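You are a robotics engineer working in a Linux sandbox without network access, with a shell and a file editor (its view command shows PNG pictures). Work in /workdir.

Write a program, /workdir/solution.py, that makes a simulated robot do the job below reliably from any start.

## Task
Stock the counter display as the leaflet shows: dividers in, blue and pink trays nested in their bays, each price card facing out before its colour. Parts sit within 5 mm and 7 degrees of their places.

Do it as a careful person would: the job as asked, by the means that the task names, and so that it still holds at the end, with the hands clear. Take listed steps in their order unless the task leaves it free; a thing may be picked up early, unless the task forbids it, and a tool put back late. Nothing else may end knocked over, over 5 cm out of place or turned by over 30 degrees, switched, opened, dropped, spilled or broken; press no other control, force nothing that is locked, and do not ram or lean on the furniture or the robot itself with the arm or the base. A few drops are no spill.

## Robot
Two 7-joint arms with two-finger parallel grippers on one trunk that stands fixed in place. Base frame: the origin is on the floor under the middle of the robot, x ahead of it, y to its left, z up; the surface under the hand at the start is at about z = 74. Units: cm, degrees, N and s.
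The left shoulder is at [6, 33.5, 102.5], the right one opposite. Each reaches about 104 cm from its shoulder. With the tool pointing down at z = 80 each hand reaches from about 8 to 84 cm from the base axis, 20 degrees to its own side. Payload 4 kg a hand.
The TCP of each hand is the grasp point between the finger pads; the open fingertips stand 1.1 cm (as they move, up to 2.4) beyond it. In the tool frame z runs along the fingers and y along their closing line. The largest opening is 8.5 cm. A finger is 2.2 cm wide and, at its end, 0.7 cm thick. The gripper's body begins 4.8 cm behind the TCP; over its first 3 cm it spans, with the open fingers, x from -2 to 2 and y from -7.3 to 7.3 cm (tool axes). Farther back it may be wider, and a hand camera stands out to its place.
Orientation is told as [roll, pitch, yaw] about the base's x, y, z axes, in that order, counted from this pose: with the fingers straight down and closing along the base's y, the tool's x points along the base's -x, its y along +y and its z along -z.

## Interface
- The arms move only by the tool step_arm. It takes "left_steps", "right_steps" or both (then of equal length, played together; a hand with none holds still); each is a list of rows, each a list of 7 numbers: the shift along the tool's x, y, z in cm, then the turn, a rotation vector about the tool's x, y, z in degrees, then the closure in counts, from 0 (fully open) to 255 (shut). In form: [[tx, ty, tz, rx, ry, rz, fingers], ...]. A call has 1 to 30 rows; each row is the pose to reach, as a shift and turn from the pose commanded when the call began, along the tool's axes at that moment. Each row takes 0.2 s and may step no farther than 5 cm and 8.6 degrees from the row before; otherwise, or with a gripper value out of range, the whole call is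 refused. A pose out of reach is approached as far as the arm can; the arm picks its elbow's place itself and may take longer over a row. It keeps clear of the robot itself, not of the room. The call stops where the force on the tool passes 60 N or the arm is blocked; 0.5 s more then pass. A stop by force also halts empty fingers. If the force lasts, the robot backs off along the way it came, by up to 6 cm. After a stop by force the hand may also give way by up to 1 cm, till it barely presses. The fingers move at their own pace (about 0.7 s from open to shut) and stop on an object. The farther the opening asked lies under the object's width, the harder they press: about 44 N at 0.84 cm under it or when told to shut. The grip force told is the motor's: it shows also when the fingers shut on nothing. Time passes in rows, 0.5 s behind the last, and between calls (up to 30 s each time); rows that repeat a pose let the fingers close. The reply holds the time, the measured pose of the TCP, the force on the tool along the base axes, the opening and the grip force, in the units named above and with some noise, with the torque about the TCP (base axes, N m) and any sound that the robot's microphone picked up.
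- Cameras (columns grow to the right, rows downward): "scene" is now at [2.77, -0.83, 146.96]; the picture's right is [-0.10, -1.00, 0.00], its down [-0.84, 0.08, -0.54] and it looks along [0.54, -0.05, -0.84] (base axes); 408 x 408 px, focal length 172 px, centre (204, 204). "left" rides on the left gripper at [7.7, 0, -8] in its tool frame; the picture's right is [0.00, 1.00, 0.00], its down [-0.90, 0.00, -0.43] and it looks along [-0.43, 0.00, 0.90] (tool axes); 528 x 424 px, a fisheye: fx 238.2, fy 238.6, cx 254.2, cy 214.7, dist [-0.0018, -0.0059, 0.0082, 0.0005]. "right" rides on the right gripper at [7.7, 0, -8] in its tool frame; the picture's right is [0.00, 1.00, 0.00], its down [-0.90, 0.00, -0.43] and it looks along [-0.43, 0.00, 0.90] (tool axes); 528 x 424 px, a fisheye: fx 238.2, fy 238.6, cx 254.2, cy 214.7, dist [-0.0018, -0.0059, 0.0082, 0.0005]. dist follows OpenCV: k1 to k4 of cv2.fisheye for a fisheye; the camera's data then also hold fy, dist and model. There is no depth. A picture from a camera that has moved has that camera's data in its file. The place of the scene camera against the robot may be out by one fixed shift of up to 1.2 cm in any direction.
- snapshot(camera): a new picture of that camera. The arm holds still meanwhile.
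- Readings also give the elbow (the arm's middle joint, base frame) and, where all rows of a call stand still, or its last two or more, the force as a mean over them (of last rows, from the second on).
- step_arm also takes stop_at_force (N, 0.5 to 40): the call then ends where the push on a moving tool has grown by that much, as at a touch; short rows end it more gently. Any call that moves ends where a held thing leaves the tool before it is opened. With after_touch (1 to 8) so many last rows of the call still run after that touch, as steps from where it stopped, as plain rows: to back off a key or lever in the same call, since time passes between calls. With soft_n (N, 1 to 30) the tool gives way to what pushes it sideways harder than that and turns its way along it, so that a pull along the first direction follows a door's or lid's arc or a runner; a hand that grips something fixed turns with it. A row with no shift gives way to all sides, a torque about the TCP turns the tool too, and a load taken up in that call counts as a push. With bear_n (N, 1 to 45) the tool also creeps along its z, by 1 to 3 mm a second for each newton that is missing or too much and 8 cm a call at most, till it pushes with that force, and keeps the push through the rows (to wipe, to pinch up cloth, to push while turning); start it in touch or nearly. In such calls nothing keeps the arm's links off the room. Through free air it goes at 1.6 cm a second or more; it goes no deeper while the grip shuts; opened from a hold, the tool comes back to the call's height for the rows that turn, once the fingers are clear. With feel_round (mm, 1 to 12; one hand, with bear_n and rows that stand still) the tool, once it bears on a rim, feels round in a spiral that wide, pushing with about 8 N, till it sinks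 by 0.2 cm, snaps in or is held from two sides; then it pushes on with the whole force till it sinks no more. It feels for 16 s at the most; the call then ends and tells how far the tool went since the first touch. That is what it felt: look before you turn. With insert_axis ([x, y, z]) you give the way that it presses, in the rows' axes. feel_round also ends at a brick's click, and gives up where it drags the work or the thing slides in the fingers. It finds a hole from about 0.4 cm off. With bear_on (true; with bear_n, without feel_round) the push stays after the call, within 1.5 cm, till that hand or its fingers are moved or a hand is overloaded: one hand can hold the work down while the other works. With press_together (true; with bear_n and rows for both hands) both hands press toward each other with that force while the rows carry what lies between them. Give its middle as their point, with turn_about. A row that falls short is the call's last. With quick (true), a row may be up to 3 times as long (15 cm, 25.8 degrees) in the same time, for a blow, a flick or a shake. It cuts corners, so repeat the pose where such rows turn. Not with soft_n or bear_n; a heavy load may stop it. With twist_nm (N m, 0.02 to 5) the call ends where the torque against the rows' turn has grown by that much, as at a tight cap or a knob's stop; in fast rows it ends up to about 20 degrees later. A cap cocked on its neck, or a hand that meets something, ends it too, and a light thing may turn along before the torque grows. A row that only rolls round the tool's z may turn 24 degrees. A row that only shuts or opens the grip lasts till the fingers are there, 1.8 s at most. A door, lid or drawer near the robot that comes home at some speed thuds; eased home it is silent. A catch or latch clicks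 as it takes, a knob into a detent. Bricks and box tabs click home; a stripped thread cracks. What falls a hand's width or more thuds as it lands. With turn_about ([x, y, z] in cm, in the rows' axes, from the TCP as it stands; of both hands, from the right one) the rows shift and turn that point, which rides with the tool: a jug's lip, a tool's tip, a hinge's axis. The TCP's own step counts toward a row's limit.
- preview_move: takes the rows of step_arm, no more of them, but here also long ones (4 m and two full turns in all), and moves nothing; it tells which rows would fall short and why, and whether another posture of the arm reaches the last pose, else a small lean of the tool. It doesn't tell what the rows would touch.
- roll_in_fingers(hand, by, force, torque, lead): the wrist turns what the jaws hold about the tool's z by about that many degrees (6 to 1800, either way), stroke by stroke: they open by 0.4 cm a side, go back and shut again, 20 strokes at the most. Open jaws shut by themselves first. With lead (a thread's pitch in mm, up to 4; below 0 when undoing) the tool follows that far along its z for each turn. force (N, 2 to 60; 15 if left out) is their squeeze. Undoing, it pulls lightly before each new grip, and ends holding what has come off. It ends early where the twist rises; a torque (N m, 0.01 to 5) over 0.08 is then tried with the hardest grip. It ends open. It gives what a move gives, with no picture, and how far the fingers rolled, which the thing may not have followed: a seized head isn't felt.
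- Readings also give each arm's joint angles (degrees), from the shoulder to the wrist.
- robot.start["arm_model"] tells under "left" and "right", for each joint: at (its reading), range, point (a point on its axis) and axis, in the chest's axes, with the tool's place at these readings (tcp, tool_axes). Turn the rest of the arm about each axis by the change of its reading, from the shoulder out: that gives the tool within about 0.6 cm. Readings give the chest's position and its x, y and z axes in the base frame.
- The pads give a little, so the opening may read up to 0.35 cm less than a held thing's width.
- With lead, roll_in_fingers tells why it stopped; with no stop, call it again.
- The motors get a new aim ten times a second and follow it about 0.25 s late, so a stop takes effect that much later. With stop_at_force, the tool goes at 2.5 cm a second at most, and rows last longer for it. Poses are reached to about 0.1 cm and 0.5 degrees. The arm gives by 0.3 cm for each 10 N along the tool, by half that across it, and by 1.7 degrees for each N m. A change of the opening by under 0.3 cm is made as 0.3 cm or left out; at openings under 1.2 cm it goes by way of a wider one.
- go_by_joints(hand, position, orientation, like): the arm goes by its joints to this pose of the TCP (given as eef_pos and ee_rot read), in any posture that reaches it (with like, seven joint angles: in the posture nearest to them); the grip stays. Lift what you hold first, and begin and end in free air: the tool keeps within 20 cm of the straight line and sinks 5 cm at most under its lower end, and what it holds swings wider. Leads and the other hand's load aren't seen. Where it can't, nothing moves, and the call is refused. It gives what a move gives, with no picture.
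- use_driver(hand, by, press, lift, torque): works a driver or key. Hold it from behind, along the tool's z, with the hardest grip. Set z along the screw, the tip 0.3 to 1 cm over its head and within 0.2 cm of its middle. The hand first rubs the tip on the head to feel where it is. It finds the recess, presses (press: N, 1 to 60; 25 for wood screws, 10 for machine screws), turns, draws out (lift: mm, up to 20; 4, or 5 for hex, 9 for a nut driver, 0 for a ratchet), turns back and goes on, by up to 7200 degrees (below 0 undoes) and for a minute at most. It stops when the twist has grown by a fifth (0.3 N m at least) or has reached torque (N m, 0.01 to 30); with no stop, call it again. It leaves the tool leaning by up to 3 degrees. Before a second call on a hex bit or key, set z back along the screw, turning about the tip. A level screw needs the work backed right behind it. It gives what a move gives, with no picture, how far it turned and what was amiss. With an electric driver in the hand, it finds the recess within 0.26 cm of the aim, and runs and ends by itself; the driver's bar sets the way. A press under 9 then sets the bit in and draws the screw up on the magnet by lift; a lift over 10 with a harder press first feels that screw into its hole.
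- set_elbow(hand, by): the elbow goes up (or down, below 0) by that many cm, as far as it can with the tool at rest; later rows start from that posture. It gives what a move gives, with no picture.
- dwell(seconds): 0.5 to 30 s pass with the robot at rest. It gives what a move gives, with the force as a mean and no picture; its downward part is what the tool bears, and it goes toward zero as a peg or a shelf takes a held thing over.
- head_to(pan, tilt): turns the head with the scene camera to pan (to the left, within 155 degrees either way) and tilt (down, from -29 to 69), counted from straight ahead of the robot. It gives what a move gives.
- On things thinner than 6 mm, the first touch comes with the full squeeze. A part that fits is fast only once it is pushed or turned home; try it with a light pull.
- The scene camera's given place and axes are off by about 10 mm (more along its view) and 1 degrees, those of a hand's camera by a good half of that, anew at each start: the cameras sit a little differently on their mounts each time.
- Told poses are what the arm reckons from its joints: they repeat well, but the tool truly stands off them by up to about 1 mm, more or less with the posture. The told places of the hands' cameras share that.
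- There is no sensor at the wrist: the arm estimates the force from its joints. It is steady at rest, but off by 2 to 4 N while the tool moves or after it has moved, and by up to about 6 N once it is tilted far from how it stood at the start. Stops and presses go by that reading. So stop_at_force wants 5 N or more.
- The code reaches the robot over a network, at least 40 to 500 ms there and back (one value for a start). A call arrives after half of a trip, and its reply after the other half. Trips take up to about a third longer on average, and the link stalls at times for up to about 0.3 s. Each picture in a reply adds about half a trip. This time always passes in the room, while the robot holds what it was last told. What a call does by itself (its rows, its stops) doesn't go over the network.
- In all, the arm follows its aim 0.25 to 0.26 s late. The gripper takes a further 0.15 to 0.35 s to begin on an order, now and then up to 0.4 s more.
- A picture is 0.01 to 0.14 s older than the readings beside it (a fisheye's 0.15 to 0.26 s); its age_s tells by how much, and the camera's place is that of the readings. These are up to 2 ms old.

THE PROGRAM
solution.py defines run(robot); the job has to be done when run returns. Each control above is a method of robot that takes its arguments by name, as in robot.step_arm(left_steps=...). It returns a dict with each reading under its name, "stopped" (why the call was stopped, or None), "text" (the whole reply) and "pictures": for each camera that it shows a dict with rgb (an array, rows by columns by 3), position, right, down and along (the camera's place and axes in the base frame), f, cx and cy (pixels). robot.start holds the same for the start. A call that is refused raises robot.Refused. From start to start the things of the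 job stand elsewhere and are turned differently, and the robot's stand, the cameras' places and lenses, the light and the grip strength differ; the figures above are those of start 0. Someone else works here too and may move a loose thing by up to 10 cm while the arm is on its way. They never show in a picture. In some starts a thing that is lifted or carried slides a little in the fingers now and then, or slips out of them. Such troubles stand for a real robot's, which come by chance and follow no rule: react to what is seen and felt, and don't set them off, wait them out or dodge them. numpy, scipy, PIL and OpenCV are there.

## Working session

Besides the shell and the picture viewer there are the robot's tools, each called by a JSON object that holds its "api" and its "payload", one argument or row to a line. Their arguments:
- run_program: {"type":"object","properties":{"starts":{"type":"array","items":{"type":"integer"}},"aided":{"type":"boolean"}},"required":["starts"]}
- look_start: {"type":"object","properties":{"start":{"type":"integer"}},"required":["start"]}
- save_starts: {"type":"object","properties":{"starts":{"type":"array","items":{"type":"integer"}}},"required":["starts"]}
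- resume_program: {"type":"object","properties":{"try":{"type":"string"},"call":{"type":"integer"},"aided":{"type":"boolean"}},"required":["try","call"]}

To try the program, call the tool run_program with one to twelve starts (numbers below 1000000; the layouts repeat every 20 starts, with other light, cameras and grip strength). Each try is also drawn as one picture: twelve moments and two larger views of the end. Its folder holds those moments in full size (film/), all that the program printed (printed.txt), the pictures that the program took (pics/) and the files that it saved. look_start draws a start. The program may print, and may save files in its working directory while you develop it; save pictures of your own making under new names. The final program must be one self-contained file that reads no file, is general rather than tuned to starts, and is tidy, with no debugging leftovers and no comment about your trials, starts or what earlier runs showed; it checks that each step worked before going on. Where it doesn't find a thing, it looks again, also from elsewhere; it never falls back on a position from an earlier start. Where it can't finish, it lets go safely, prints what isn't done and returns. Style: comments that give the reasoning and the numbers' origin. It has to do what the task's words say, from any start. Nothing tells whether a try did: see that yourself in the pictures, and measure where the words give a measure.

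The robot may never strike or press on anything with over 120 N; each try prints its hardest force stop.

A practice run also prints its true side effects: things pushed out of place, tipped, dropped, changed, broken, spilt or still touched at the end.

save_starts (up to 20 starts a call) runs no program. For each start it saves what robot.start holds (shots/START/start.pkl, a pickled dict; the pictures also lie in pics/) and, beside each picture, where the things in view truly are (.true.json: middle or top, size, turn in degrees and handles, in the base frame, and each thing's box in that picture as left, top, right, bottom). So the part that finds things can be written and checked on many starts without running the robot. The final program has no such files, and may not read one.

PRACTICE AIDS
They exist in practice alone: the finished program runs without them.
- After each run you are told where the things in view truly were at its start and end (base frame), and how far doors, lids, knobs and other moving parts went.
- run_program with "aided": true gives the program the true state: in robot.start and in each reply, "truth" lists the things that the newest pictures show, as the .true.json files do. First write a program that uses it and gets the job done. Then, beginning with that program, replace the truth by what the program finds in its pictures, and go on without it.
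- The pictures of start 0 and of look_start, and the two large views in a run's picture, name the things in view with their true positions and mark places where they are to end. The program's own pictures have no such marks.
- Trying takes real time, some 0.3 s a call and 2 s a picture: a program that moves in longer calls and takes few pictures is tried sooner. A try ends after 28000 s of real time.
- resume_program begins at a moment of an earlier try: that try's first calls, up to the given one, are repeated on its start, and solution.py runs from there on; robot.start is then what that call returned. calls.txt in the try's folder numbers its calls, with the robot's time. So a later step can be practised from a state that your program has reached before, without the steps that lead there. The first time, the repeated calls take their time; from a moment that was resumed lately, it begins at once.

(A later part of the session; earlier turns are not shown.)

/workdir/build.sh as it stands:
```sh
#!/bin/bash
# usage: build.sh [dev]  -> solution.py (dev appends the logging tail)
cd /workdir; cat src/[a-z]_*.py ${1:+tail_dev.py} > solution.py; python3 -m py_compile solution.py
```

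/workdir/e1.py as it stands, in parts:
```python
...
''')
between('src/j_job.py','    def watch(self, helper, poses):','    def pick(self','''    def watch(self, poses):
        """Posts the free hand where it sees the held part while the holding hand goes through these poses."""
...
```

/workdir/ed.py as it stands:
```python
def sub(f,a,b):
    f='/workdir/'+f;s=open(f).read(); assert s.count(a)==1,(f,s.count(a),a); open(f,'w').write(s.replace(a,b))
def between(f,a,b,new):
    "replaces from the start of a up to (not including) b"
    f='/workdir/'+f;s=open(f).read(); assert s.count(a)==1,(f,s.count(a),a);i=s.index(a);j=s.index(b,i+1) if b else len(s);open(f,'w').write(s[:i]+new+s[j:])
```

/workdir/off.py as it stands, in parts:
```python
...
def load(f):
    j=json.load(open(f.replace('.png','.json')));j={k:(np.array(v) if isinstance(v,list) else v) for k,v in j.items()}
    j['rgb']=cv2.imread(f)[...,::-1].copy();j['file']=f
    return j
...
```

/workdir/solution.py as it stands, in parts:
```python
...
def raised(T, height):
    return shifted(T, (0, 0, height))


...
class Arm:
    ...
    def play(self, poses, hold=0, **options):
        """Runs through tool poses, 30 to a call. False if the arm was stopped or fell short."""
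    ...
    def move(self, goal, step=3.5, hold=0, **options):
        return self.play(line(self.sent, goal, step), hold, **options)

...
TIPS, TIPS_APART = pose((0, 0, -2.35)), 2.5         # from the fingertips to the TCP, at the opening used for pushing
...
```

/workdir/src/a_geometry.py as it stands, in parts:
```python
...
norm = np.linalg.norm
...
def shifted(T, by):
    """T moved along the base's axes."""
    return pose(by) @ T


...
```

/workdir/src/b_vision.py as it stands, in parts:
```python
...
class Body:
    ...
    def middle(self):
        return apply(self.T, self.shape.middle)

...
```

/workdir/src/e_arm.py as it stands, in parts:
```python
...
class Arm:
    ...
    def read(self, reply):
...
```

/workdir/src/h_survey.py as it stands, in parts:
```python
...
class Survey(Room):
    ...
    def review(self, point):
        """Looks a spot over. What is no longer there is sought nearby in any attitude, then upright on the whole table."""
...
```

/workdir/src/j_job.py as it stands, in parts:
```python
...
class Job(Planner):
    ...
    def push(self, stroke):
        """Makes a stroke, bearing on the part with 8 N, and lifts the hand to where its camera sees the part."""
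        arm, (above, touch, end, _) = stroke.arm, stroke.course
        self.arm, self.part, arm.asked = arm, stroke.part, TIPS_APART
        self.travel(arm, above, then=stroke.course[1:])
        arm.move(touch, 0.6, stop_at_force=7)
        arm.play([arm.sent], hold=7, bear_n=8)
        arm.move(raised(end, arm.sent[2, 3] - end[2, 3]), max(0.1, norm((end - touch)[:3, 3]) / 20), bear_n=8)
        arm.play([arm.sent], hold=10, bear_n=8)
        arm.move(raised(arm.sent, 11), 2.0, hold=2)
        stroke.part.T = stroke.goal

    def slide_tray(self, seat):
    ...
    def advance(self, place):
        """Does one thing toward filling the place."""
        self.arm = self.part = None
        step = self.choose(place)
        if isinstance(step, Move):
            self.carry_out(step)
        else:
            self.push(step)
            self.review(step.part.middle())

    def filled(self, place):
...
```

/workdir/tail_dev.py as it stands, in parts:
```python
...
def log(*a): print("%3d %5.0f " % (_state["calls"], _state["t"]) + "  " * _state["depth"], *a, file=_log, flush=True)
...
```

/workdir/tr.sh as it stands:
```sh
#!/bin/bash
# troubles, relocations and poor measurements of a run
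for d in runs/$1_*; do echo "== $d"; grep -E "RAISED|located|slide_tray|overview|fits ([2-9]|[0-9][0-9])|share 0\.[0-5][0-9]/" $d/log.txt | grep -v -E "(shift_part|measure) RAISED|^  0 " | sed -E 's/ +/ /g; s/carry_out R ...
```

```bash
cd /workdir; ./tr.sh 036; grep -n "!!" runs/036_start455/log.txt | grep -v "as much as" | cut -c1-900; cat t71.py
```

```text
== runs/036_start444
115 206 ('the divider slipped out of the fingers')
142 283 located divider [39.88 0.33 74.66] up [-0. 0.99 -0.13] 
294 584 ('the fingers missed the blue tray')
322 650 located blue tray [ 44.96 -51.28 75.96] up [-0. 0. 1.] 
485 952 ('the blue card slipped out of the fingers')
1
== runs/036_start445
122 221 held: [ 0.04 0.02 -0.25 -0.07 -0.17 -0.06] D [ 0.02 -0.04 0.02 0.01] share 0.87/0.82 fits 2 
171 303 ('the blue tray slipped out of the fingers')
226 410 ('the fingers missed the pink tray')
251 468 located pink tray [32.44 32.2 75.92] up [-0. 0. 1.] 
475 893 ('the pink card slipped out of the fingers')
500 953 located pink card [ 32.69 -10.51 74.13] up [ 1. -0. -0.01] 
4
== runs/036_start446
126 251 held: [ 1.43 -0. -0.18 -0.1 0.3 0. ] D [-0.03 0.01 0.01 0. ] share 0.73/0.69 fits 8 
129 259 held: [-1.41 0.02 0.24 0.02 -0.39 -0.02] D [ 0.01 -0.04 -0.01 -0.05] share 0.88/0.75 fits 5 
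384 782 ('the blue card slipped out of the fingers')
411 849 located blue card [40.36 -3.22 74.28] up [ 1. 0. -0.] 
527 1140 held: [-0.02 -0.02 -0.05 0.07 0.05 -0.01] D [-0.05 0.07 0.03 -0.03] share 0.84/0.60 fits 7 
4
== runs/036_start447
234 486 ('the fingers missed the blue tray')
264 560 located blue tray [65.11 11.5 75.89] up [0. 0. 1.] 
== runs/036_start448
122 240 held: [-0.06 0.05 -0.16 0.04 0.63 -0. ] D [0.04 0.02 0.01 0.07] share 0.91/0.82 fits 6 
== runs/036_start449
== runs/036_start450
174 336 ('the blue tray slipped out of the fingers')
202 405 located blue tray [ 47.62 -47.43 75.9 ] up [0. 0. 1.] 
== runs/036_start451
== runs/036_start452
422 789 held: [-0.09 0.05 0.03 -0.07 0.27 0.03] D [0.06 0.04 0.07 0.06] share 0.93/0.55 fits 9 
== runs/036_start453
202 363 ('the fingers missed the pink tray')
227 420 located pink tray [34.58 11.77 75.8 ] up [-0. -0. 1.] 
== runs/036_start454
306 619 slide_tray [58.09 -5.6 77.29]
376 782 slide_tray [58.09 -5.7 77.87]
== runs/036_start455
346 712 ('the blue tray is not where it was')
372 778 located blue tray [ 80.16 -33.31 75.76] up [ 0.01 -0. 1. ] 
416 870 ('the blue card slipped out of the fingers')
441 931 located blue card [ 33.52 -24.84 74.04] up [ 1. 0. -0.] 
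495 1066 located blue card [33.6 12.55 74.04] up [ 1. 0. -0.01] 
587 1305 held: [ 0.05 -0.04 0.02 -0.01 -0.27 -0.06] D [-0.01 -0.07 0.06 0.05] share 0.88/0.71 fits 4 
612 1367 ('the pink card slipped out of the fingers')
5
170:416   870    !! stopped in row 15 (right hand): the held thing left the tool; the commanded pose is now th [] time: 869.5 | left_eef_pos: [30.07, 43.99, 107.94] | left_ee_rot: [0.0, -0.1, 119.7] | left_contact_force: [-0.3, -0.4, 0.2] | left_moment: [0.21, 0.03, -0.07] | left_opening: 8.52 | left_gripper_force: 0.0 | left_joint angles: [3.3, -7.6, 24.2, 106.8, 3.2, 80.1, 80.4] | left_elbow: [0.81, 33.89, 144.2] | right_eef_pos: [34.46, -24.19, 88.07] | right_ee_rot: [-11.5, 0.2, -134.9] | right_contact_force: [0.9, 0.4, -1.2] | right_moment: [0.01, -0.03, 0.15] | right_opening: 0.0 | right_gripper_force: 33.9 | right_joint angles: [-7.5, 19.1, -18.7, 121.8, -4.9, 46.4, 38.2] | right_elbow: [19.4, -35.41, 142.31] | right joints allow a turn about the tool's z of: [290.0, -230.0] | chest position: [0.01, -0.01, 102.47] | chest axes: [[1.0, 0.0, 0.0], [0.0, 1.0, 0.0001], [0.0, -0.0001, 
189:473  1017    !! stopped in row 15 (left hand): the force on the tool passed its limit at 60 N (the reading [] time: 1017.3 | left_eef_pos: [34.16, 12.82, 76.59] | left_ee_rot: [-0.2, 0.0, -89.7] | left_contact_force: [0.2, 1.1, 4.7] | left_moment: [0.17, 0.04, -0.19] | left_opening: 2.48 | left_gripper_force: 0.1 | left_joint angles: [39.4, 34.7, 5.5, 125.4, -9.4, 20.4, -116.3] | left_elbow: [24.9, 18.2, 137.0] | right_eef_pos: [30.03, -52.0, 107.94] | right_ee_rot: [-0.1, 0.2, -119.8] | right_contact_force: [0.8, 1.5, -0.7] | right_moment: [-0.08, -0.1, 0.1] | right_opening: 8.52 | right_gripper_force: 0.0 | right_joint angles: [-3.8, -1.5, 34.4, 101.6, 0.7, 79.7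, 98.2] | right_elbow: [5.22, -33.6, 144.59] | left joints allow a turn about the tool's z of: [360.0, -120.0] | chest position: [0.01, 0.0, 102.47] | chest axes: [[1.0, 0.0, 0.0], [0.0, 1.0, 0.0], [0.0, 0.0, 1.0]] | head pa
232:612  1367      !! stopped in row 5 (right hand): the held thing left the tool; the commanded pose is now the [] time: 1367.3 | left_eef_pos: [29.93, 44.01, 107.91] | left_ee_rot: [-0.1, 0.2, 119.9] | left_contact_force: [0.2, 0.5, 0.6] | left_moment: [0.1, 0.19, 0.19] | left_opening: 1.28 | left_gripper_force: 0.0 | left_joint angles: [-16.4, -6.7, 7.6, 106.5, 0.7, 80.0, 84.0] | left_elbow: [1.2, 32.2, 144.28] | right_eef_pos: [55.05, -41.82, 85.81] | right_ee_rot: [-0.8, -0.1, -84.1] | right_contact_force: [0.4, 0.2, -2.5] | right_moment: [0.09, -0.18, 0.07] | right_opening: 0.0 | right_gripper_force: 33.5 | right_joint angles: [-23.2, 39.3, -21.3, 90.1, 16.7, 54.5, 92.3] | right_elbow: [30.1, -43.98, 135.21] | right joints allow a turn about the tool's z of: [330.0, -120.0] | chest position: [0.01, 0.0, 102.47] | chest axes: [[1.0, 0.0, 0.0], [0.0, 1.0, 0.0], [0.0, 0.0, 1.0]] | hea
import pickle,sys
tr=pickle.load(open(f'runs/{sys.argv[1]}/trace.pkl','rb'))
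h=sys.argv[2]
for c,n,r in tr:
    if int(sys.argv[3])<=c<=int(sys.argv[4]) and n!='snapshot' and n!='preview_move': print(c,n,*[r[h+k] for k in('_eef_pos','_ee_rot','_contact_force','_moment','_opening','_joint angles')])
```

```bash
cd /workdir; sed -n 170,200p runs/036_start455/log.txt | cut -c1-200; sed -n 189p runs/036_start455/log.txt | cut -c900-2000; python3 t71.py 036_start455 left 466 477; grep -h "60 N" runs/03*/log.txt | cut -c1-420; grep -l "60 N" runs/0*/log.txt; sed -n '470,476p' runs/036_start455/calls.txt | cut -c1-600
```

```text
416   870    !! stopped in row 15 (right hand): the held thing left the tool; the commanded pose is now th [] time: 869.5 | left_eef_pos: [30.07, 43.99, 107.94] | left_ee_rot: [0.0, -0.1, 119.7] | lef
416   870  carry_out RAISED Trouble('the blue card slipped out of the fingers')
416   870  recover place[-10.06   6.4    0.6 ]
416   870    free_hand
420   885    review [ 34.   -23.72  76.95]
430   905      refit blue card[ 32.86 -24.11  74.7    4.04   9.2  -44.88] 3 share 0.15 
430   905        refit blue card[ 35.46 -26.08  74.06 -25.86 -87.61 -25.9 ] 3 share 1.00 
430   905        refit blue card[ 31.6  -23.57  74.03 108.18 -32.14 108.88] 3 share 1.00 
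441   931        refit blue card[ 35.45 -26.09  74.04 -25.76 -87.33 -25.95] 6 share 1.00 
441   931        faces_out True
441   931        head_lead 0.00
441   931        refit blue card[ 35.45 -26.09  74.04 -25.76 -87.32 -25.94] 6 share 1.00 
441   931      located blue card [ 33.52 -24.84  74.04] up [ 1.  0. -0.] 
445   937    ledge [ 0.5  -5.    0.08]
446   937  choose stroke (blue card[ 35.45 -26.09  74.04 -25.76 -87.32 -25.94], left, [ 34.19 -25.28  76.47], [34.   -1.57 76.47]) yaw 102 -> 135
453   966  pushed [33.89 -1.56 87.14] [ 47.  30.  -6. 102.   4.  48. -10.]
453   966  review [33.2  -1.57 74.04]
465   993    refit blue card[ 35.52  -2.03  74.03   0.38 -90.23   0.53] 3 share 1.00 
468   999  choose stroke (blue card[ 35.52  -2.03  74.03   0.38 -90.23   0.53], left, [34.02 -2.04 76.45], [34.02 30.43 76.45]) yaw -89 -> -90
473  1017    !! stopped in row 15 (left hand): the force on the tool passed its limit at 60 N (the reading [] time: 1017.3 | left_eef_pos: [34.16, 12.82, 76.59] | left_ee_rot: [-0.2, 0.0, -89.7] | lef
475  1023  pushed [34.14 12.83 87.24] [  44.   20.   10.  120.   -6.   41. -120.]
475  1023  review [33.22 30.43 74.02]
485  1042    refit blue card[ 35.52  30.42  74.03  -0.1  -90.23   0.05] 3 share 0.00 
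485  1042    refit blue card[ 35.52  30.42  74.03  -0.1  -90.23   0.05] 3 share 0.00 
485  1042    refit blue card[ 35.81  28.33  75.53 -10.72 -88.46 -17.65] 3 share 0.00 
485  1042    refit blue card[ 35.43  30.88  74.2   -3.15 -85.07   4.26] 3 share 0.00 
485  1042      refit blue card[  35.86   12.69   73.99  126.13    2.41 -125.9 ] 3 share 0.99 
485  1042      refit blue card[31.27 12.5  73.99 -1.95 89.91  1.81] 3 share 0.99 
495  1066      refit blue card[  35.9    12.64   74.05  126.69    2.59 -125.57] 6 share 1.00 
495  1066      faces_out False
495  1066      head_lead 0.00
tilt: [-8.6, 60.5] | stops so far: 1, the hardest at 60 N | stopped in row 15 (left hand): the force on the tool passed its limit at 60 N (the readings are from after the stop); the commanded pose is now the measured one
467 step_arm [30.23, 44.0, 107.97] [0.1, 0.0, 120.0] [-0.3, -1.2, 0.7] [0.24, 0.09, -0.12] 2.48 [1.9, -7.2, 23.1, 106.5, 2.8, 80.2, 80.5]
470 step_arm [34.04, -2.09, 84.45] [-0.3, 0.1, -89.7] [-0.4, 1.7, 0.7] [0.03, 0.01, 0.02] 2.48 [57.5, 33.1, 9.4, 102.5, -7.4, 45.3, -134.7]
471 step_arm [33.99, -2.1, 76.56] [-0.3, 0.1, -89.7] [-0.2, 0.4, 2.6] [0.07, 0.17, 0.04] 2.48 [56.5, 41.7, 8.0, 105.7, -9.9, 33.5, -132.6]
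472 step_arm [33.99, -2.1, 76.55] [-0.2, 0.1, -89.7] [-1.1, 1.6, 7.6] [0.09, 0.18, 0.04] 2.48 [56.6, 41.7, 8.0, 105.7, -9.9, 33.5, -132.5]
473 step_arm [34.16, 12.82, 76.59] [-0.2, 0.0, -89.7] [0.2, 1.1, 4.7] [0.17, 0.04, -0.19] 2.48 [39.4, 34.7, 5.5, 125.4, -9.4, 20.4, -116.3]
474 step_arm [34.18, 12.78, 76.56] [-0.1, -0.1, -89.7] [-0.4, 0.9, 8.0] [0.23, 0.06, -0.18] 2.48 [39.3, 34.7, 5.5, 125.5, -9.4, 20.2, -116.3]
475 step_arm [34.14, 12.83, 87.24] [0.0, -0.1, -89.7] [0.6, 1.2, 0.7] [0.02, 0.2, -0.07] 2.48 [43.5, 19.6, 10.4, 120.1, -5.6, 40.6, -119.7]
477 step_arm [31.86, 35.44, 95.91] [-0.3, -0.2, -74.2] [0.6, 0.0, 0.0] [-0.01, 0.21, -0.22] 8.52 [20.4, -0.6, 26.5, 124.8, 0.0, 55.9, -99.8]
533  1006    !! stopped in row 3 (left hand): the force on the tool passed its limit at 60 N (the readings [] time: 1006.3 | left_eef_pos: [34.5, 52.65, 76.56] | left_ee_rot: [-0.1, 0.0, -90.1] | left_contact_force: [-0.2, 0.7, 0.0] | left_moment: [-0.06, 0.13, 0.0] | left_opening: 2.43 | left_gripper_force: 0.0 | left_joint angles: [-29.0, 34.7, 7.8, 125.6, -12.7, 20.4, -42.6] | left_elbow: [26.8, 45.09, 137.01] | r
473  1017    !! stopped in row 15 (left hand): the force on the tool passed its limit at 60 N (the reading [] time: 1017.3 | left_eef_pos: [34.16, 12.82, 76.59] | left_ee_rot: [-0.2, 0.0, -89.7] | left_contact_force: [0.2, 1.1, 4.7] | left_moment: [0.17, 0.04, -0.19] | left_opening: 2.48 | left_gripper_force: 0.1 | left_joint angles: [39.4, 34.7, 5.5, 125.4, -9.4, 20.4, -116.3] | left_elbow: [24.9, 18.2, 137.0] | rig
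612  1367      !! stopped in row 5 (right hand): the held thing left the tool; the commanded pose is now the [] time: 1367.3 | left_eef_pos: [29.93, 44.01, 107.91] | left_ee_rot: [-0.1, 0.2, 119.9] | left_contact_force: [0.2, 0.5, 0.6] | left_moment: [0.1, 0.19, 0.19] | left_opening: 1.28 | left_gripper_force: 0.0 | left_joint angles: [-16.4, -6.7, 7.6, 106.5, 0.7, 80.0, 84.0] | left_elbow: [1.2, 32.2, 144.28] | righ
runs/032_start421/log.txt
runs/036_start455/log.txt
470 1006.8 s step_arm
471 1011.3 s step_arm
472 1013.7 s step_arm
473 1017.3 s step_arm
474 1020.3 s step_arm
475 1023.2 s step_arm
476 1023.6 s preview_move
```

```bash
cd /workdir; python3 t71.py 032_start421 left 528 537; grep -n "choose stroke" runs/032_start421/log.txt | cut -c1-200; cat > t77.py <<'EOF'
"joints at the ends of all bearing strokes"
import pickle,glob,numpy as np,re
for d in sorted(glob.glob('runs/0[23]*')):
    try: tr=pickle.load(open(d+'/trace.pkl','rb'));L=open(d+'/log.txt').read().split('\n')
    except Exception: continue
    tr={c:r for c,n,r in tr}
    for l in L:
        if ' pushed ' in l:
            c=int(l.split()[0])
            for h in ('left','right'):
                if c-3 in tr and c-2 in tr and tr[c-2][h+'_eef_pos'][2]<81 and tr[c-2][h+'_eef_pos'][2]>75:
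                    a,b=tr[c-3],tr[c-2];sh=np.array([6,33.5*(1 if h=='left' else -1)]);A,B=np.array(a[h+'_eef_pos'][:2])-sh,np.array(b[h+'_eef_pos'][:2])-sh
                    if np.linalg.norm(A-B)<2: continue
                    t=np.linspace(0,1,30)[:,None];r=np.linalg.norm(A+t*(B-A),axis=1)
                    print(d[5:],c,h[0],'r %.1f %.1f min %.1f'%(r[0],r[-1],r.min()),'j6',a[h+'_joint angles'][5],b[h+'_joint angles'][5],'j4',a[h+'_joint angles'][3],b[h+'_joint angles'][3],'F',b[h+'_contact_force'])
EOF
python3 t77.py | sort -k8,8n | head -40
```

```text
530 step_arm [34.49, 52.7, 84.56] [-0.3, -0.2, -90.0] [-1.3, -0.2, 0.9] [0.04, -0.03, 0.09] 2.43 [-25.5, 23.3, 12.1, 121.6, -8.0, 36.1, -46.8]
531 step_arm [34.5, 52.66, 76.61] [-0.1, 0.0, -90.0] [0.0, -0.2, 1.4] [0.12, 0.18, 0.17] 2.43 [-29.0, 34.6, 7.8, 125.6, -12.6, 20.6, -42.6]
532 step_arm [34.52, 52.7, 76.51] [0.0, 0.0, -90.1] [-1.1, -0.8, 8.2] [0.08, 0.21, 0.19] 2.43 [-29.1, 34.8, 7.8, 125.6, -12.7, 20.3, -42.6]
533 step_arm [34.5, 52.65, 76.56] [-0.1, 0.0, -90.1] [-0.2, 0.7, 0.0] [-0.06, 0.13, 0.0] 2.43 [-29.0, 34.7, 7.8, 125.6, -12.7, 20.4, -42.6]
534 step_arm [34.54, 52.73, 76.51] [0.0, 0.0, -90.1] [-1.3, -0.4, 8.1] [-0.07, 0.14, 0.02] 2.43 [-29.1, 34.8, 7.8, 125.5, -12.7, 20.4, -42.5]
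535 step_arm [34.46, 52.7, 87.22] [0.0, 0.0, -90.1] [-0.2, 0.5, -1.1] [-0.11, 0.18, -0.16] 2.43 [-23.8, 19.8, 14.1, 120.2, -7.2, 40.8, -47.4]
537 step_arm [25.6, 56.37, 96.02] [0.1, 0.0, -41.7] [0.5, -0.5, -0.7] [0.29, 0.18, -0.14] 8.53 [-24.0, 5.6, 28.8, 118.6, -3.3, 56.4, -83.8]
180:442   791  choose stroke (blue card[ 50.43 -41.42  74.22   1.26 -90.13   1.77], right, [ 48.93 -41.47  76.64], [ 38.85 -31.07  76.64]) yaw -43 -> -45
184:462   836  choose stroke (blue card[ 40.46 -31.    74.16   0.38 -89.76   0.53], right, [ 38.96 -31.02  76.6 ], [38.83 -7.07 76.6 ]) yaw -179 -> -180
188:483   885  choose stroke (blue card[ 40.42  -7.7   74.21  -0.22 -90.15   0.48], right, [38.92 -7.7  76.63], [38.81 24.93 76.63]) yaw 0 -> 0
193:506   941  choose stroke (blue card[ 40.4   23.06  74.19   1.96 -90.14   2.29], left, [38.9  22.99 76.61], [34.3  52.92 76.61]) yaw 93 -> 90
197:528   992  choose stroke (blue card[ 36.04  52.65  74.17  -0.26 -90.     0.15], left, [34.54 52.66 76.6 ], [30.3  52.92 76.6 ]) yaw -90 -> -90
212:559  1056  choose stroke (blue card[ 36.06  52.67  74.19  -0.21 -90.42  -0.01], left, [34.56 52.67 76.61], [30.3  52.92 76.61]) yaw 90 -> 90
030_start413 666 l r 24.7 35.1 min 24.6 j6 37.1 45.5 j4 124.8 109.2 F [-0.3, -2.2, 5.5]
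033_start431 486 l r 28.7 25.3 min 25.3 j6 40.5 35.1 j4 119.1 126.2 F [3.4, -1.2, 6.3]
033_start431 465 l r 33.5 28.0 min 25.5 j6 18.3 13.4 j4 127.9 136.5 F [1.1, -4.8, 9.9]
030_start413 472 l r 29.6 34.7 min 26.9 j6 15.1 20.7 j4 135.1 124.8 F [0.1, -2.9, 7.8]
034_start435 661 l r 28.4 33.8 min 27.0 j6 11.2 19.6 j4 137.2 126.1 F [1.7, -2.8, 6.8]
030_start413 813 l r 29.8 34.7 min 27.2 j6 15.7 21.9 j4 135.1 124.9 F [1.1, -3.6, 7.1]
036_start455 526 l r 28.3 34.1 min 27.2 j6 11.9 20.0 j4 136.9 125.5 F [1.1, -1.6, 4.7]
036_start445 554 l r 28.0 35.4 min 27.4 j6 10.6 21.2 j4 137.9 123.3 F [1.3, -2.5, 7.7]
030_start413 585 l r 27.7 34.7 min 27.7 j6 11.0 21.5 j4 137.7 125.2 F [0.7, -2.0, 7.7]
036_start445 534 l r 30.7 28.0 min 28.0 j6 14.1 10.7 j4 133.0 137.6 F [0.6, -2.3, 7.8]
036_start455 505 l r 35.3 28.2 min 28.2 j6 20.4 11.5 j4 124.6 137.0 F [0.4, -0.5, 5.9]
034_start435 641 l r 40.0 28.3 min 28.3 j6 26.5 11.1 j4 116.1 137.2 F [0.8, -2.5, 7.0]
030_start413 791 l r 43.4 28.7 min 28.7 j6 30.7 13.2 j4 109.4 137.0 F [-0.8, -2.8, 7.1]
030_start413 452 l r 43.2 28.8 min 28.8 j6 30.2 12.4 j4 110.0 136.3 F [-0.5, -1.8, 6.4]
026_start210 477 l r 32.2 30.0 min 30.0 j6 17.2 13.8 j4 129.7 133.7 F [1.8, 0.4, 7.3]
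026_start210 456 l r 35.4 33.0 min 30.1 j6 20.8 20.0 j4 124.2 127.5 F [-1.4, -4.0, 9.8]
030_start412 605 l r 33.6 34.4 min 30.7 j6 20.4 24.1 j4 127.1 124.7 F [-0.2, -5.3, 9.6]
032_start421 513 l r 34.6 34.4 min 31.0 j6 20.5 23.7 j4 125.6 124.7 F [1.2, -1.5, 7.8]
034_start434 504 l r 34.1 34.4 min 31.0 j6 18.7 20.7 j4 126.7 125.0 F [0.7, -2.6, 8.3]
034_start435 683 l r 33.3 31.1 min 31.1 j6 21.6 18.1 j4 127.9 131.9 F [2.6, -0.7, 7.6]
029_start404 595 l r 33.5 38.2 min 31.2 j6 18.0 25.7 j4 127.8 117.9 F [1.6, -4.0, 7.3]
034_start432 524 l r 34.3 34.5 min 31.2 j6 19.8 21.6 j4 125.9 124.8 F [0.0, -2.3, 7.4]
030_start412 512 l r 34.0 31.3 min 31.3 j6 21.1 16.7 j4 126.4 131.7 F [2.4, -1.8, 7.8]
030_start412 627 l r 34.3 31.3 min 31.3 j6 19.9 15.8 j4 125.4 131.0 F [2.8, 0.8, 8.2]
032_start421 566 l r 34.5 31.3 min 31.3 j6 20.4 15.9 j4 125.0 131.0 F [2.4, 0.1, 7.5]
034_start434 525 l r 34.1 31.4 min 31.4 j6 20.3 15.3 j4 125.9 131.5 F [2.6, 0.4, 6.8]
034_start432 546 l r 34.6 31.5 min 31.5 j6 19.9 15.8 j4 125.3 130.9 F [3.4, 0.2, 8.1]
030_start412 491 l r 36.0 34.3 min 31.7 j6 21.3 22.1 j4 123.2 126.0 F [1.9, -4.9, 6.6]
036_start455 548 l r 33.9 31.8 min 31.8 j6 22.6 19.0 j4 126.7 130.6 F [3.1, 0.6, 9.1]
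030_start413 524 l r 34.7 32.2 min 32.2 j6 20.0 17.4 j4 124.8 129.0 F [3.5, -1.4, 6.4]
030_start413 606 l r 34.7 32.2 min 32.2 j6 21.5 17.5 j4 124.9 129.9 F [3.3, -1.2, 9.5]
030_start413 686 l r 34.1 32.2 min 32.2 j6 19.8 17.0 j4 125.8 129.3 F [4.1, -1.5, 8.4]
030_start413 853 l r 34.7 32.2 min 32.2 j6 21.1 17.5 j4 125.0 129.6 F [3.1, 0.0, 7.3]
030_start413 833 l r 33.0 34.7 min 33.0 j6 19.1 21.3 j4 128.0 124.8 F [-0.4, -2.8, 6.9]
032_start421 469 r r 33.1 42.3 min 33.1 j6 18.1 28.9 j4 128.1 111.6 F [-0.4, -7.3, 9.3]
036_start445 574 l r 35.3 33.1 min 33.1 j6 21.0 17.8 j4 123.5 127.8 F [3.6, 0.6, 6.4]
032_start421 449 r r 43.7 33.2 min 33.2 j6 33.0 18.9 j4 107.5 127.9 F [2.0, -5.0, 6.0]
029_start404 518 r r 42.6 33.5 min 33.5 j6 30.1 17.5 j4 110.9 128.1 F [1.5, 0.9, 5.8]
029_start404 538 r r 33.7 43.5 min 33.7 j6 19.0 30.5 j4 127.0 109.1 F [-0.5, -3.0, 8.5]
030_start413 504 l r 33.8 34.7 min 33.8 j6 19.7 20.4 j4 126.7 125.1 F [1.9, -3.3, 9.4]
```

```bash
cd /workdir; cat > mkx.py <<'EOF'
"usage: mkx.py FILE; builds solution.py = sources + an experiment"
import sys,pickle,base64,subprocess
subprocess.run(['./build.sh'])
s0=pickle.load(open('shots/0/start.pkl','rb'));M={k:s0[k] for k in('arm_model','chest position')}
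open('solution.py','a').write('''
import base64 as _b, pickle as _p
np.set_printoptions(precision=2, suppress=True, linewidth=200)
def _arms(robot):
    robot.start = {**_p.loads(_b.b64decode(%r)), **robot.dwell(seconds=0.5)}
    arms = [Arm(robot, "left"), Arm(robot, "right")]
    step = robot.step_arm
    class R:
        Refused = robot.Refused
        def __getattr__(s, n): return getattr(robot, n)
        def step_arm(s, **k):
            r = step(**k); h = "left" if "left_steps" in k else "right"
            print(len(k[h + "_steps"]), r["time"], *[r[h + x] for x in ("_eef_pos", "_ee_rot", "_contact_force", "_joint angles")], (r["stopped"] or "")[:80]); return r
    for a in arms: a.robot = R()
    return arms
'''%base64.b64encode(pickle.dumps(M))+open(sys.argv[1]).read())
EOF
cat > x1.py <<'EOF'
def run(robot):
    arm = _arms(robot)[0]; arm.asked = TIPS_APART
    start = arm.sent
    def stroke(y, step):
        end = arm.sent.copy(); end[1, 3] = y
        arm.move(end, step, bear_n=8)
    stroke(30.43, 32.5 / 20)
    arm.play([arm.sent], hold=7, bear_n=8)
    stroke(8, 1.0)
    for y in (10, 11, 12, 13, 14, 15, 16, 18):
        stroke(y, 0.5)
    stroke(-2, 1.0)
    stroke(30.43, 32.5 / 20)
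    arm.move(raised(arm.sent, 3))
    for y in (8, 10, 12, 14, 16, 20):
        end = arm.sent.copy(); end[1, 3] = y; arm.move(end, 1.5)
EOF
python3 mkx.py x1.py
```

```text
(no output)
```

{"api": "resume_program", "payload": {
  "try": "036_start455",
  "call": 472
}}

```text
start 455: the program ran to its end; ended at 1060 s after 21 calls; force stops 1, the hardest at 60 N; side effects: none; picture: runs/037_start455/film.png
truly, at the start (base frame, cm): shelf divider middle [28.9, -17.0, 76.5], turned 82.0 degrees; shelf divider middle [33.8, -7.0, 76.5], turned -90.0 degrees; shelf divider middle [38.3, -11.4, 76.5], turned 94.0 degrees; snack tray middle [64.6, 17.1, 75.9], turned -105.0 degrees; snack tray middle [41.1, -49.2, 75.9], turned 1.0 degrees; snack tray middle [41.2, 35.2, 75.9], turned 75.0 degrees; snack tray middle [72.3, -36.8, 75.9], turned -17.0 degrees; snack tray middle [39.4, 17.8, 75.9], turned -64.0 degrees; snack tray middle [41.6, -30.1, 75.9], turned -87.0 degrees; snack tray middle [68.5, 36.4, 75.9], turned -143.0 degrees; price card middle [59.9, -41.4, 77.1], turned -84.0 degrees; price card middle [54.9, -41.9, 77.1], turned -84.0 degrees; ticket block middle [57.4, -41.7, 75.0], turned -84.0 degrees; counter display middle [52.7, -7.0, 79.0], turned -90.0 degrees
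truly, at the end (base frame, cm): shelf divider middle [53.1, 5.8, 78.7], turned -180.0 degrees; shelf divider middle [53.0, -19.8, 78.7], turned 0.0 degrees; shelf divider middle [53.1, -7.0, 78.7], turned -180.0 degrees; snack tray middle [53.1, -0.6, 78.7], turned -90.0 degrees; snack tray middle [53.1, -0.6, 79.2], turned 90.0 degrees; snack tray middle [53.1, -0.6, 78.1], turned -90.0 degrees; snack tray middle [53.1, -0.6, 79.8], turned 90.0 degrees; snack tray middle [53.1, -13.4, 78.1], turned 90.0 degrees; snack tray middle [53.1, -13.4, 78.7], turned -90.0 degrees; snack tray middle [53.1, -13.4, 79.2], turned -90.0 degrees; price card middle [33.6, 29.6, 74.1], turned -89.0 degrees; price card middle [54.9, -41.9, 77.1], turned -84.0 degrees; counter display middle [52.7, -7.0, 79.0], turned -90.0 degrees; ticket block middle [57.4, -41.7, 75.0], turned -84.0 degrees
27 1018.6 [34.08, 12.56, 76.56] [-0.1, -0.3, -89.7] [0.8, 1.4, 1.3] [39.5, 34.7, 5.3, 125.5, -9.6, 20.2, -116.5] stopped in row 14 (left hand): the force on the tool passed its limit at 60 N (t
8 1021.0 [34.1, 12.56, 76.53] [0.0, -0.3, -89.7] [-0.1, 2.1, 8.1] [39.6, 34.7, 5.4, 125.5, -9.6, 20.0, -116.4] 
6 1023.0 [34.14, 8.06, 76.53] [0.0, -0.2, -89.5] [0.8, 2.7, 8.6] [46.4, 36.4, 7.1, 120.3, -10.9, 23.8, -121.1] 
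6 1025.0 [34.15, 9.75, 76.54] [0.1, -0.5, -89.8] [0.0, -3.0, 7.3] [43.7, 35.7, 6.3, 122.5, -10.9, 22.0, -118.6] 
4 1026.6 [34.19, 10.95, 76.53] [0.2, -0.6, -89.7] [1.1, -2.8, 8.6] [41.9, 35.2, 6.0, 124.0, -10.8, 20.8, -117.2] 
3 1028.0 [34.22, 11.98, 76.53] [0.1, -0.6, -89.7] [0.1, -1.6, 8.4] [40.4, 34.9, 5.7, 125.1, -10.7, 20.1, -115.9] 
3 1029.4 [34.22, 13.01, 76.55] [0.1, -0.5, -89.7] [-0.2, -2.5, 8.0] [38.9, 34.5, 5.6, 126.1, -10.6, 19.4, -114.7] 
3 1030.8 [34.22, 14.09, 76.54] [0.1, -0.5, -89.7] [0.2, -2.2, 8.4] [37.2, 34.2, 5.3, 127.2, -10.4, 18.7, -113.3] 
3 1032.2 [34.19, 14.96, 76.55] [0.1, -0.5, -89.7] [1.0, -1.0, 7.3] [35.8, 33.9, 5.0, 128.1, -10.2, 18.0, -112.2] 
3 1033.6 [34.17, 16.0, 76.55] [0.1, -0.5, -89.7] [-0.4, -2.7, 7.4] [34.0, 33.6, 4.7, 129.1, -10.0, 17.3, -110.8] 
6 1035.7 [34.25, 17.98, 76.53] [0.2, -0.5, -89.8] [1.0, -3.5, 10.0] [30.4, 33.2, 4.1, 130.8, -9.5, 16.0, -108.1] 
26 1041.7 [34.1, -1.78, 76.55] [0.0, -0.2, -89.6] [0.2, 1.6, 7.7] [58.5, 41.5, 11.5, 106.7, -14.3, 33.0, -128.3] 
26 1047.7 [34.21, 30.44, 76.54] [0.1, -0.4, -89.7] [1.2, -3.0, 7.3] [6.3, 31.6, 2.4, 137.0, -8.2, 11.4, -86.5] 
2 1048.9 [34.1, 30.58, 79.33] [0.0, -0.2, -89.7] [0.1, 0.9, 0.2] [8.0, 26.2, 4.7, 136.1, -7.5, 17.9, -87.0] 
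20 1053.7 [34.05, 8.01, 79.31] [-0.1, -0.2, -89.7] [-0.7, -0.3, -0.4] [48.6, 32.6, 9.9, 119.5, -11.6, 28.7, -120.3] 
2 1054.9 [34.09, 10.0, 79.34] [-0.1, -0.3, -89.7] [0.8, -1.1, -0.2] [45.8, 31.6, 9.5, 121.9, -11.6, 27.2, -117.7] 
2 1056.1 [34.03, 12.02, 79.33] [-0.1, -0.3, -89.7] [-0.4, 0.4, 0.6] [43.2, 30.7, 9.2, 124.2, -11.6, 25.8, -115.2] 
2 1057.3 [34.08, 13.98, 79.31] [-0.1, -0.3, -89.7] [1.6, -1.4, 0.1] [40.3, 29.9, 8.9, 126.2, -11.5, 24.5, -112.4] 
2 1058.5 [34.11, 15.99, 79.29] [-0.1, -0.3, -89.7] [0.3, 0.1, 2.0] [37.1, 29.2, 8.5, 128.1, -11.4, 23.3, -109.5] 
4 1060.1 [34.12, 19.99, 79.38] [-0.1, -0.3, -89.6] [0.4, 0.6, 1.4] [30.2, 27.9, 7.8, 131.3, -11.0, 21.4, -103.4]
```

```bash
cd /workdir; cat > x2.py <<'EOF'
def run(robot):
    arm = _arms(robot)[0]; arm.asked = TIPS_APART
    start = arm.sent
    def to(y, z=None):
        end = start.copy(); end[1, 3] = y; end[2, 3] = arm.sent[2, 3] if z is None else z
        return end
    print("free air, 0.6 up"); arm.move(to(start[1, 3], start[2, 3] + 0.6))
    for _ in range(2):
        arm.move(to(20), 1.6); arm.move(to(5), 1.6)
    print("bearing"); arm.move(to(5, start[2, 3]), 0.3); arm.play([arm.sent], hold=7, bear_n=8)
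    for k in range(6):
        arm.move(to(20), 1.6 - 0.15 * k, bear_n=8); arm.move(to(5), 1.6 - 0.15 * k, bear_n=8)
    print("by position")
    z = start[2, 3] - 0.25
    arm.move(to(5, z), 0.3)
    for k in range(4):
        arm.move(to(20, z), 1.6 - 0.15 * k); arm.move(to(5, z), 1.6 - 0.15 * k)
EOF
python3 mkx.py x2.py
```

```text
(no output)
```

{"api": "resume_program", "payload": {
  "try": "036_start455",
  "call": 472
}}

```text
start 455: the program ran to its end; ended at 1113 s after 29 calls; force stops 0; side effects: none; picture: runs/038_start455/film.png
truly, at the start (base frame, cm): shelf divider middle [28.9, -17.0, 76.5], turned 82.0 degrees; shelf divider middle [33.8, -7.0, 76.5], turned -90.0 degrees; shelf divider middle [38.3, -11.4, 76.5], turned 94.0 degrees; snack tray middle [64.6, 17.1, 75.9], turned -105.0 degrees; snack tray middle [41.1, -49.2, 75.9], turned 1.0 degrees; snack tray middle [41.2, 35.2, 75.9], turned 75.0 degrees; snack tray middle [72.3, -36.8, 75.9], turned -17.0 degrees; snack tray middle [39.4, 17.8, 75.9], turned -64.0 degrees; snack tray middle [41.6, -30.1, 75.9], turned -87.0 degrees; snack tray middle [68.5, 36.4, 75.9], turned -143.0 degrees; price card middle [59.9, -41.4, 77.1], turned -84.0 degrees; price card middle [54.9, -41.9, 77.1], turned -84.0 degrees; ticket block middle [57.4, -41.7, 75.0], turned -84.0 degrees; counter display middle [52.7, -7.0, 79.0], turned -90.0 degrees
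truly, at the end (base frame, cm): shelf divider middle [53.1, 5.8, 78.7], turned -180.0 degrees; shelf divider middle [53.0, -19.8, 78.7], turned 0.0 degrees; shelf divider middle [53.1, -7.0, 78.7], turned -180.0 degrees; snack tray middle [53.1, -0.6, 78.7], turned -90.0 degrees; snack tray middle [53.1, -0.6, 79.2], turned 90.0 degrees; snack tray middle [53.1, -0.6, 78.1], turned -90.0 degrees; snack tray middle [53.1, -0.6, 79.8], turned 90.0 degrees; snack tray middle [53.1, -13.4, 78.1], turned 90.0 degrees; snack tray middle [53.1, -13.4, 78.7], turned -90.0 degrees; snack tray middle [53.1, -13.4, 79.2], turned -90.0 degrees; price card middle [33.2, -2.1, 74.1], turned -89.0 degrees; price card middle [54.9, -41.9, 77.1], turned -84.0 degrees; counter display middle [52.7, -7.0, 79.0], turned -90.0 degrees; ticket block middle [57.4, -41.7, 75.0], turned -84.0 degrees
26.0] 
13 1037.6 [34.03, 19.79, 76.43] [0.1, -0.1, -90.0] [-1.3, -4.1, 8.1] [27.5, 33.0, 3.4, 132.3, -7.4, 14.8, -107.5] 
13 1041.0 [34.01, 5.18, 76.44] [-0.2, 0.2, -89.3] [0.3, 4.3, 7.2] [51.1, 38.0, 9.1, 116.4, -12.5, 26.8, -123.4] 
14 1044.6 [34.11, 19.62, 76.43] [0.0, -0.3, -89.8] [0.4, -4.9, 9.1] [28.4, 33.0, 4.6, 132.2, -10.7, 15.0, -104.4] 
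14 1048.2 [33.9, 5.51, 76.44] [-0.3, 0.7, -89.1] [0.0, 7.1, 9.4] [52.8, 38.1, 11.5, 116.5, -14.7, 27.5, -121.4] 
15 1052.0 [34.26, 19.5, 76.43] [0.0, -0.5, -90.2] [-0.7, -4.0, 9.6] [29.1, 33.1, 5.7, 131.8, -13.5, 15.4, -101.1] 
15 1055.8 [33.92, 5.61, 76.44] [-0.3, 0.4, -89.3] [1.2, 5.2, 9.8] [53.4, 38.1, 12.7, 117.0, -17.1, 27.2, -118.7] 
17 1060.0 [34.17, 19.37, 76.42] [-0.1, -0.3, -90.3] [0.2, -4.4, 9.5] [30.7, 33.2, 7.3, 131.8, -15.9, 15.9, -99.0] 
17 1064.2 [33.98, 5.55, 76.44] [-0.5, 0.3, -89.3] [0.7, 5.1, 8.2] [54.2, 38.2, 14.1, 116.7, -19.1, 27.8, -116.6] 
19 1068.8 [34.1, 19.64, 76.42] [0.1, 0.1, -90.1] [1.5, -3.4, 7.2] [32.0, 33.1, 9.0, 132.2, -18.0, 15.7, -97.1] 
20 1073.6 [34.02, 5.34, 76.44] [-0.4, 0.4, -89.3] [0.4, 4.9, 7.8] [55.6, 38.5, 15.8, 116.5, -20.9, 28.3, -115.1] 
23 1079.0 [34.09, 19.52, 76.41] [0.1, -0.2, -90.2] [-0.3, -5.4, 8.6] [32.3, 33.1, 9.6, 132.3, -20.3, 15.7, -94.5] 
23 1084.5 [34.0, 5.41, 76.46] [-0.6, 0.4, -89.2] [-0.3, 4.2, 7.3] [56.3, 38.6, 17.1, 116.4, -22.6, 28.9, -113.5] 
by position
2 1085.7 [34.07, 5.07, 76.41] [-0.1, 0.2, -89.6] [0.3, 5.3, 12.1] [56.8, 38.7, 17.0, 116.4, -22.6, 28.2, -113.5] 
13 1089.1 [34.17, 19.47, 76.43] [0.1, -0.2, -90.4] [0.9, -6.4, 10.6] [33.2, 33.2, 10.6, 132.1, -22.1, 16.1, -92.6] 
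12 1092.8 [34.09, 5.73, 76.42] [-0.6, 0.5, -88.9] [0.1, 9.4, 16.9] [56.0, 38.5, 17.0, 116.7, -22.5, 28.6, -113.5] 
13 1096.2 [34.21, 18.91, 76.42] [0.2, -0.8, -90.3] [0.6, -12.3, 21.2] [32.9, 33.2, 9.6, 132.0, -22.3, 15.7, -93.0] 
13 1100.5 [33.88, 5.75, 75.85] [-0.7, 0.5, -89.4] [-0.3, 4.5, 13.5] [56.5, 39.4, 17.7, 117.1, -24.6, 27.9, -111.0] 
15 1102.5 [33.93, 7.67, 76.18] [-0.3, 0.1, -89.6] [0.2, 2.8, 6.8] [54.1, 37.8, 17.1, 120.0, -24.8, 25.8, -108.3] stopped in row 4 (left hand): the held thing left the tool; the commanded pose i
3 1104.7 [34.09, 4.99, 76.4] [-0.2, 0.1, -89.5] [-0.4, 3.4, 6.3] [57.8, 38.9, 18.5, 116.4, -24.6, 28.7, -111.7] 
17 1108.9 [34.19, 19.62, 76.4] [0.1, -0.4, -90.0] [0.0, -5.7, 6.2] [33.4, 33.2, 11.5, 132.4, -24.5, 16.1, -90.2] 
17 1113.2 [34.05, 5.65, 76.4] [-0.1, 0.4, -89.1] [0.9, 9.2, 16.1] [58.4, 38.8, 19.9, 117.1, -25.9, 28.7, -110.3]
```

```bash
cd /workdir; python3 - <<'EOF'
from ed import *
sub('src/j_job.py','''        stroke.part.T = stroke.goal
''','''        stroke.part.T = shifted(stroke.goal, (arm.tool - end)[:3, 3] * [1, 1, 0])       # it may have been stopped short

    def trace(self, part, start):
        """Looks for a part at the end of a stroke, and else back along it, since the fingers may have slid off."""
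        half = (start - part.middle()) * [0.5, 0.5, 0]
        for _ in range(3):
            self.review(part.middle())
            if part not in self.lost:
                return
            part.T = shifted(part.T, half)
        part.T = shifted(part.T, -2 * half)
''')
sub('src/j_job.py','''            self.push(step)
            self.review(step.part.middle())
''','''            start = step.part.middle()
            self.push(step)
            self.trace(step.part, start)
''')
EOF
./build.sh dev; cat t75.py; cat replay.py; sed -n '/^11[0-9] /,/^14[0-9] /p' runs/036_start446/log.txt | cut -c1-180
```

```text
from replay import *
import dev
G=Job.measure.__globals__;_a=G['agreement']
def ag(views,body,scene):
    r=_a(views,body,scene)
    if body.name!='display': print('%.2f/%d'%(r,len(Matches(views[0],body,scene,3).points)),{k%10000:round(float(x),2) for k,x in views[0].light.items() if k//10000==body.number},end='  ')
    return r
G['agreement']=ag
for run,call in (('034_start432',578),('034_start435',721)):
    m,job,V,st=at(run,call)
    job.arm=job.arms[0];job.measure(V,m['play'],m['frame']);print('\n')
    v=V[-1];P=v.project(apply(job.part.T,[(-.09,1.8,2.9),(-.09,2.5,4.3),(-.09,4,2)]));print(sample(v.rgb,P[None])[0],v.colours(job.bodies,P))
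from dev import *
class R0:
    class Refused(Exception): pass
    start=pickle.load(open('shots/0/start.pkl','rb'))
def measures(run): return pickle.load(open(f'runs/{run}/measures.pkl','rb'))
def rebuild(run,m):
    job=Job(R0);K={k.name:k for k in job.kinds};S={'display':DISPLAY,'walls':Shape([box((0,1),(0,1),(-9,-8),UNKNOWN)],1),'table':TOP,'stand':STAND,'leaflet':LEAFLET,'carton':CARTON,'block':BLOCK};B={}
    for name,num,T,pl in m['bodies']:
        b=Part(K[name],T) if name in K else Body(S[name],T,name)
        if pl: b.place=job.places[pl-1]
        B[num]=b;job.bodies.append(b)
    job.display=job.bodies[0];job.table=job.display.T[2,3];job.part=B[m['part']]
    P=pic_of_call(run);calls=[c for c in P if c<=m['call']][-len(m['views']):];V=[]
    for c,(an,T,hid) in zip(calls,m['views']):
        v=view_at(run,c);v.T=T;v.hiding=[Body(gripper_shape(o),h) for h,o in hid];V.append(v)
    return job,V,[B[n] for n in m['stack']]
def err(part,m):
    c=apply(part.T,(part.shape.outline.min(0)+part.shape.outline.max(0))/2)
    T=[t for t in m['truth'] if part.name.split()[-1] in t['name']]
    return np.array(min(T,key=lambda t:norm(c-t['centre']))['centre'])-c if T else np.zeros(3)
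def at(run,call): 
    m=[m for m in measures(run) if m['call']==call][0];return (m,*rebuild(run,m))
def state(run,call):
    S=pickle.load(open(f'runs/{run}/states.pkl','rb'))[call]
    job=Job(R0);K={k.name:k for k in job.kinds};shapes=dict(display=DISPLAY,table=TOP,stand=STAND,leaflet=LEAFLET,carton=CARTON,block=BLOCK)
    for name,T,pl,cur,lost in S['bodies']:
        b=Part(K[name],T) if name in K else Body(shapes[name],T,name)
        if pl: b.place=job.places[pl-1]
        if cur: job.part=b
        (job.lost if lost else job.bodies).append(b)
    job.display,job.top=job.bodies[:2];job.table=S['table']
    return job
def views_to(run,call,n=3,opening=8.5):
    return [view_at(run,c,opening) for c in [c for c in pic_of_call(run) if c<=call][-n:]]
111   223    refit divider[38.58 19.03 74.01 -0.01  0.04 91.42] 1 share 0.99 
115   232    shift True off [-0.05 -0.03 -0.02 -0.    0.    0.  ] z 6.98 open 0.28 j [  2.  26. -28. 119.  19.  39.  46.]
121   247    shift True off [-0.05 -0.1  -0.06 -0.1  -0.13  0.05] z 6.90 open 0.28 j [ 28.  52.  -3.  60.   2.  68. -30.]
123   247    held: [ 0.08  0.02 -0.04  0.   -0.2   0.01] D [ 0.05 -0.1   0.02  0.13] share 0.86/0.85 fits 1  
124   251    shift True off [ 0.   -0.05  0.01 -0.2   0.06 -0.09] z 4.20 open 0.28 j [ 27.  57.  -2.  56.   2.  67. -29.]
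126   251    held: [ 1.43 -0.   -0.18 -0.1   0.3   0.  ] D [-0.03  0.01  0.01  0.  ] share 0.73/0.69 fits 8  
127   259    shift True off [-0.04 -0.01  0.02 -0.01 -0.23 -0.1 ] z 4.22 open 0.28 j [ 27.  55.  -2.  59.   2.  66. -30.]
129   259    held: [-1.41  0.02  0.24  0.02 -0.39 -0.02] D [ 0.01 -0.04 -0.01 -0.05] share 0.88/0.75 fits 5  
130   266    shift True off [ 0.02 -0.01 -0.   -0.13 -0.12 -0.02] z 4.18 open 0.28 j [ 27.  57.  -2.  56.   2.  67. -29.]
132   266    held: [-0.07 -0.01 -0.2   0.    0.55 -0.01] D [-0.02  0.03 -0.01  0.06] share 0.84/0.77 fits 1  
132   266    short 0.0
133   268    shift True off [-0.03  0.04 -0.   -0.03  0.03 -0.07] z 3.78 open 0.28 j [ 27.  58.  -2.  55.   2.  68. -29.]
134   271      !! stopped in row 11 (left hand): the force on the tool changed by as much as was asked; the  [] 
134   271    shift False off [-0.08  0.06  0.4  -0.03  0.33 -0.07] z 2.43 open 0.28 j [ 27.  58.  -2.  56.   2.  66. -29.]
138   276      seated: [-0.03  0.35 -0.    3.7   0.13 -0.15] D [ 0.03  0.01 -0.02  0.04] share 0.92/0.85 fits 1  est [ 0.   -0.36  2.22]
138   276    filled [0.2  3.71]
143   287  choose (divider[49.35  3.27 74.04  0.07  0.13 94.26], left, 10, place[ 0.  12.8  2.2], 5.96)
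```

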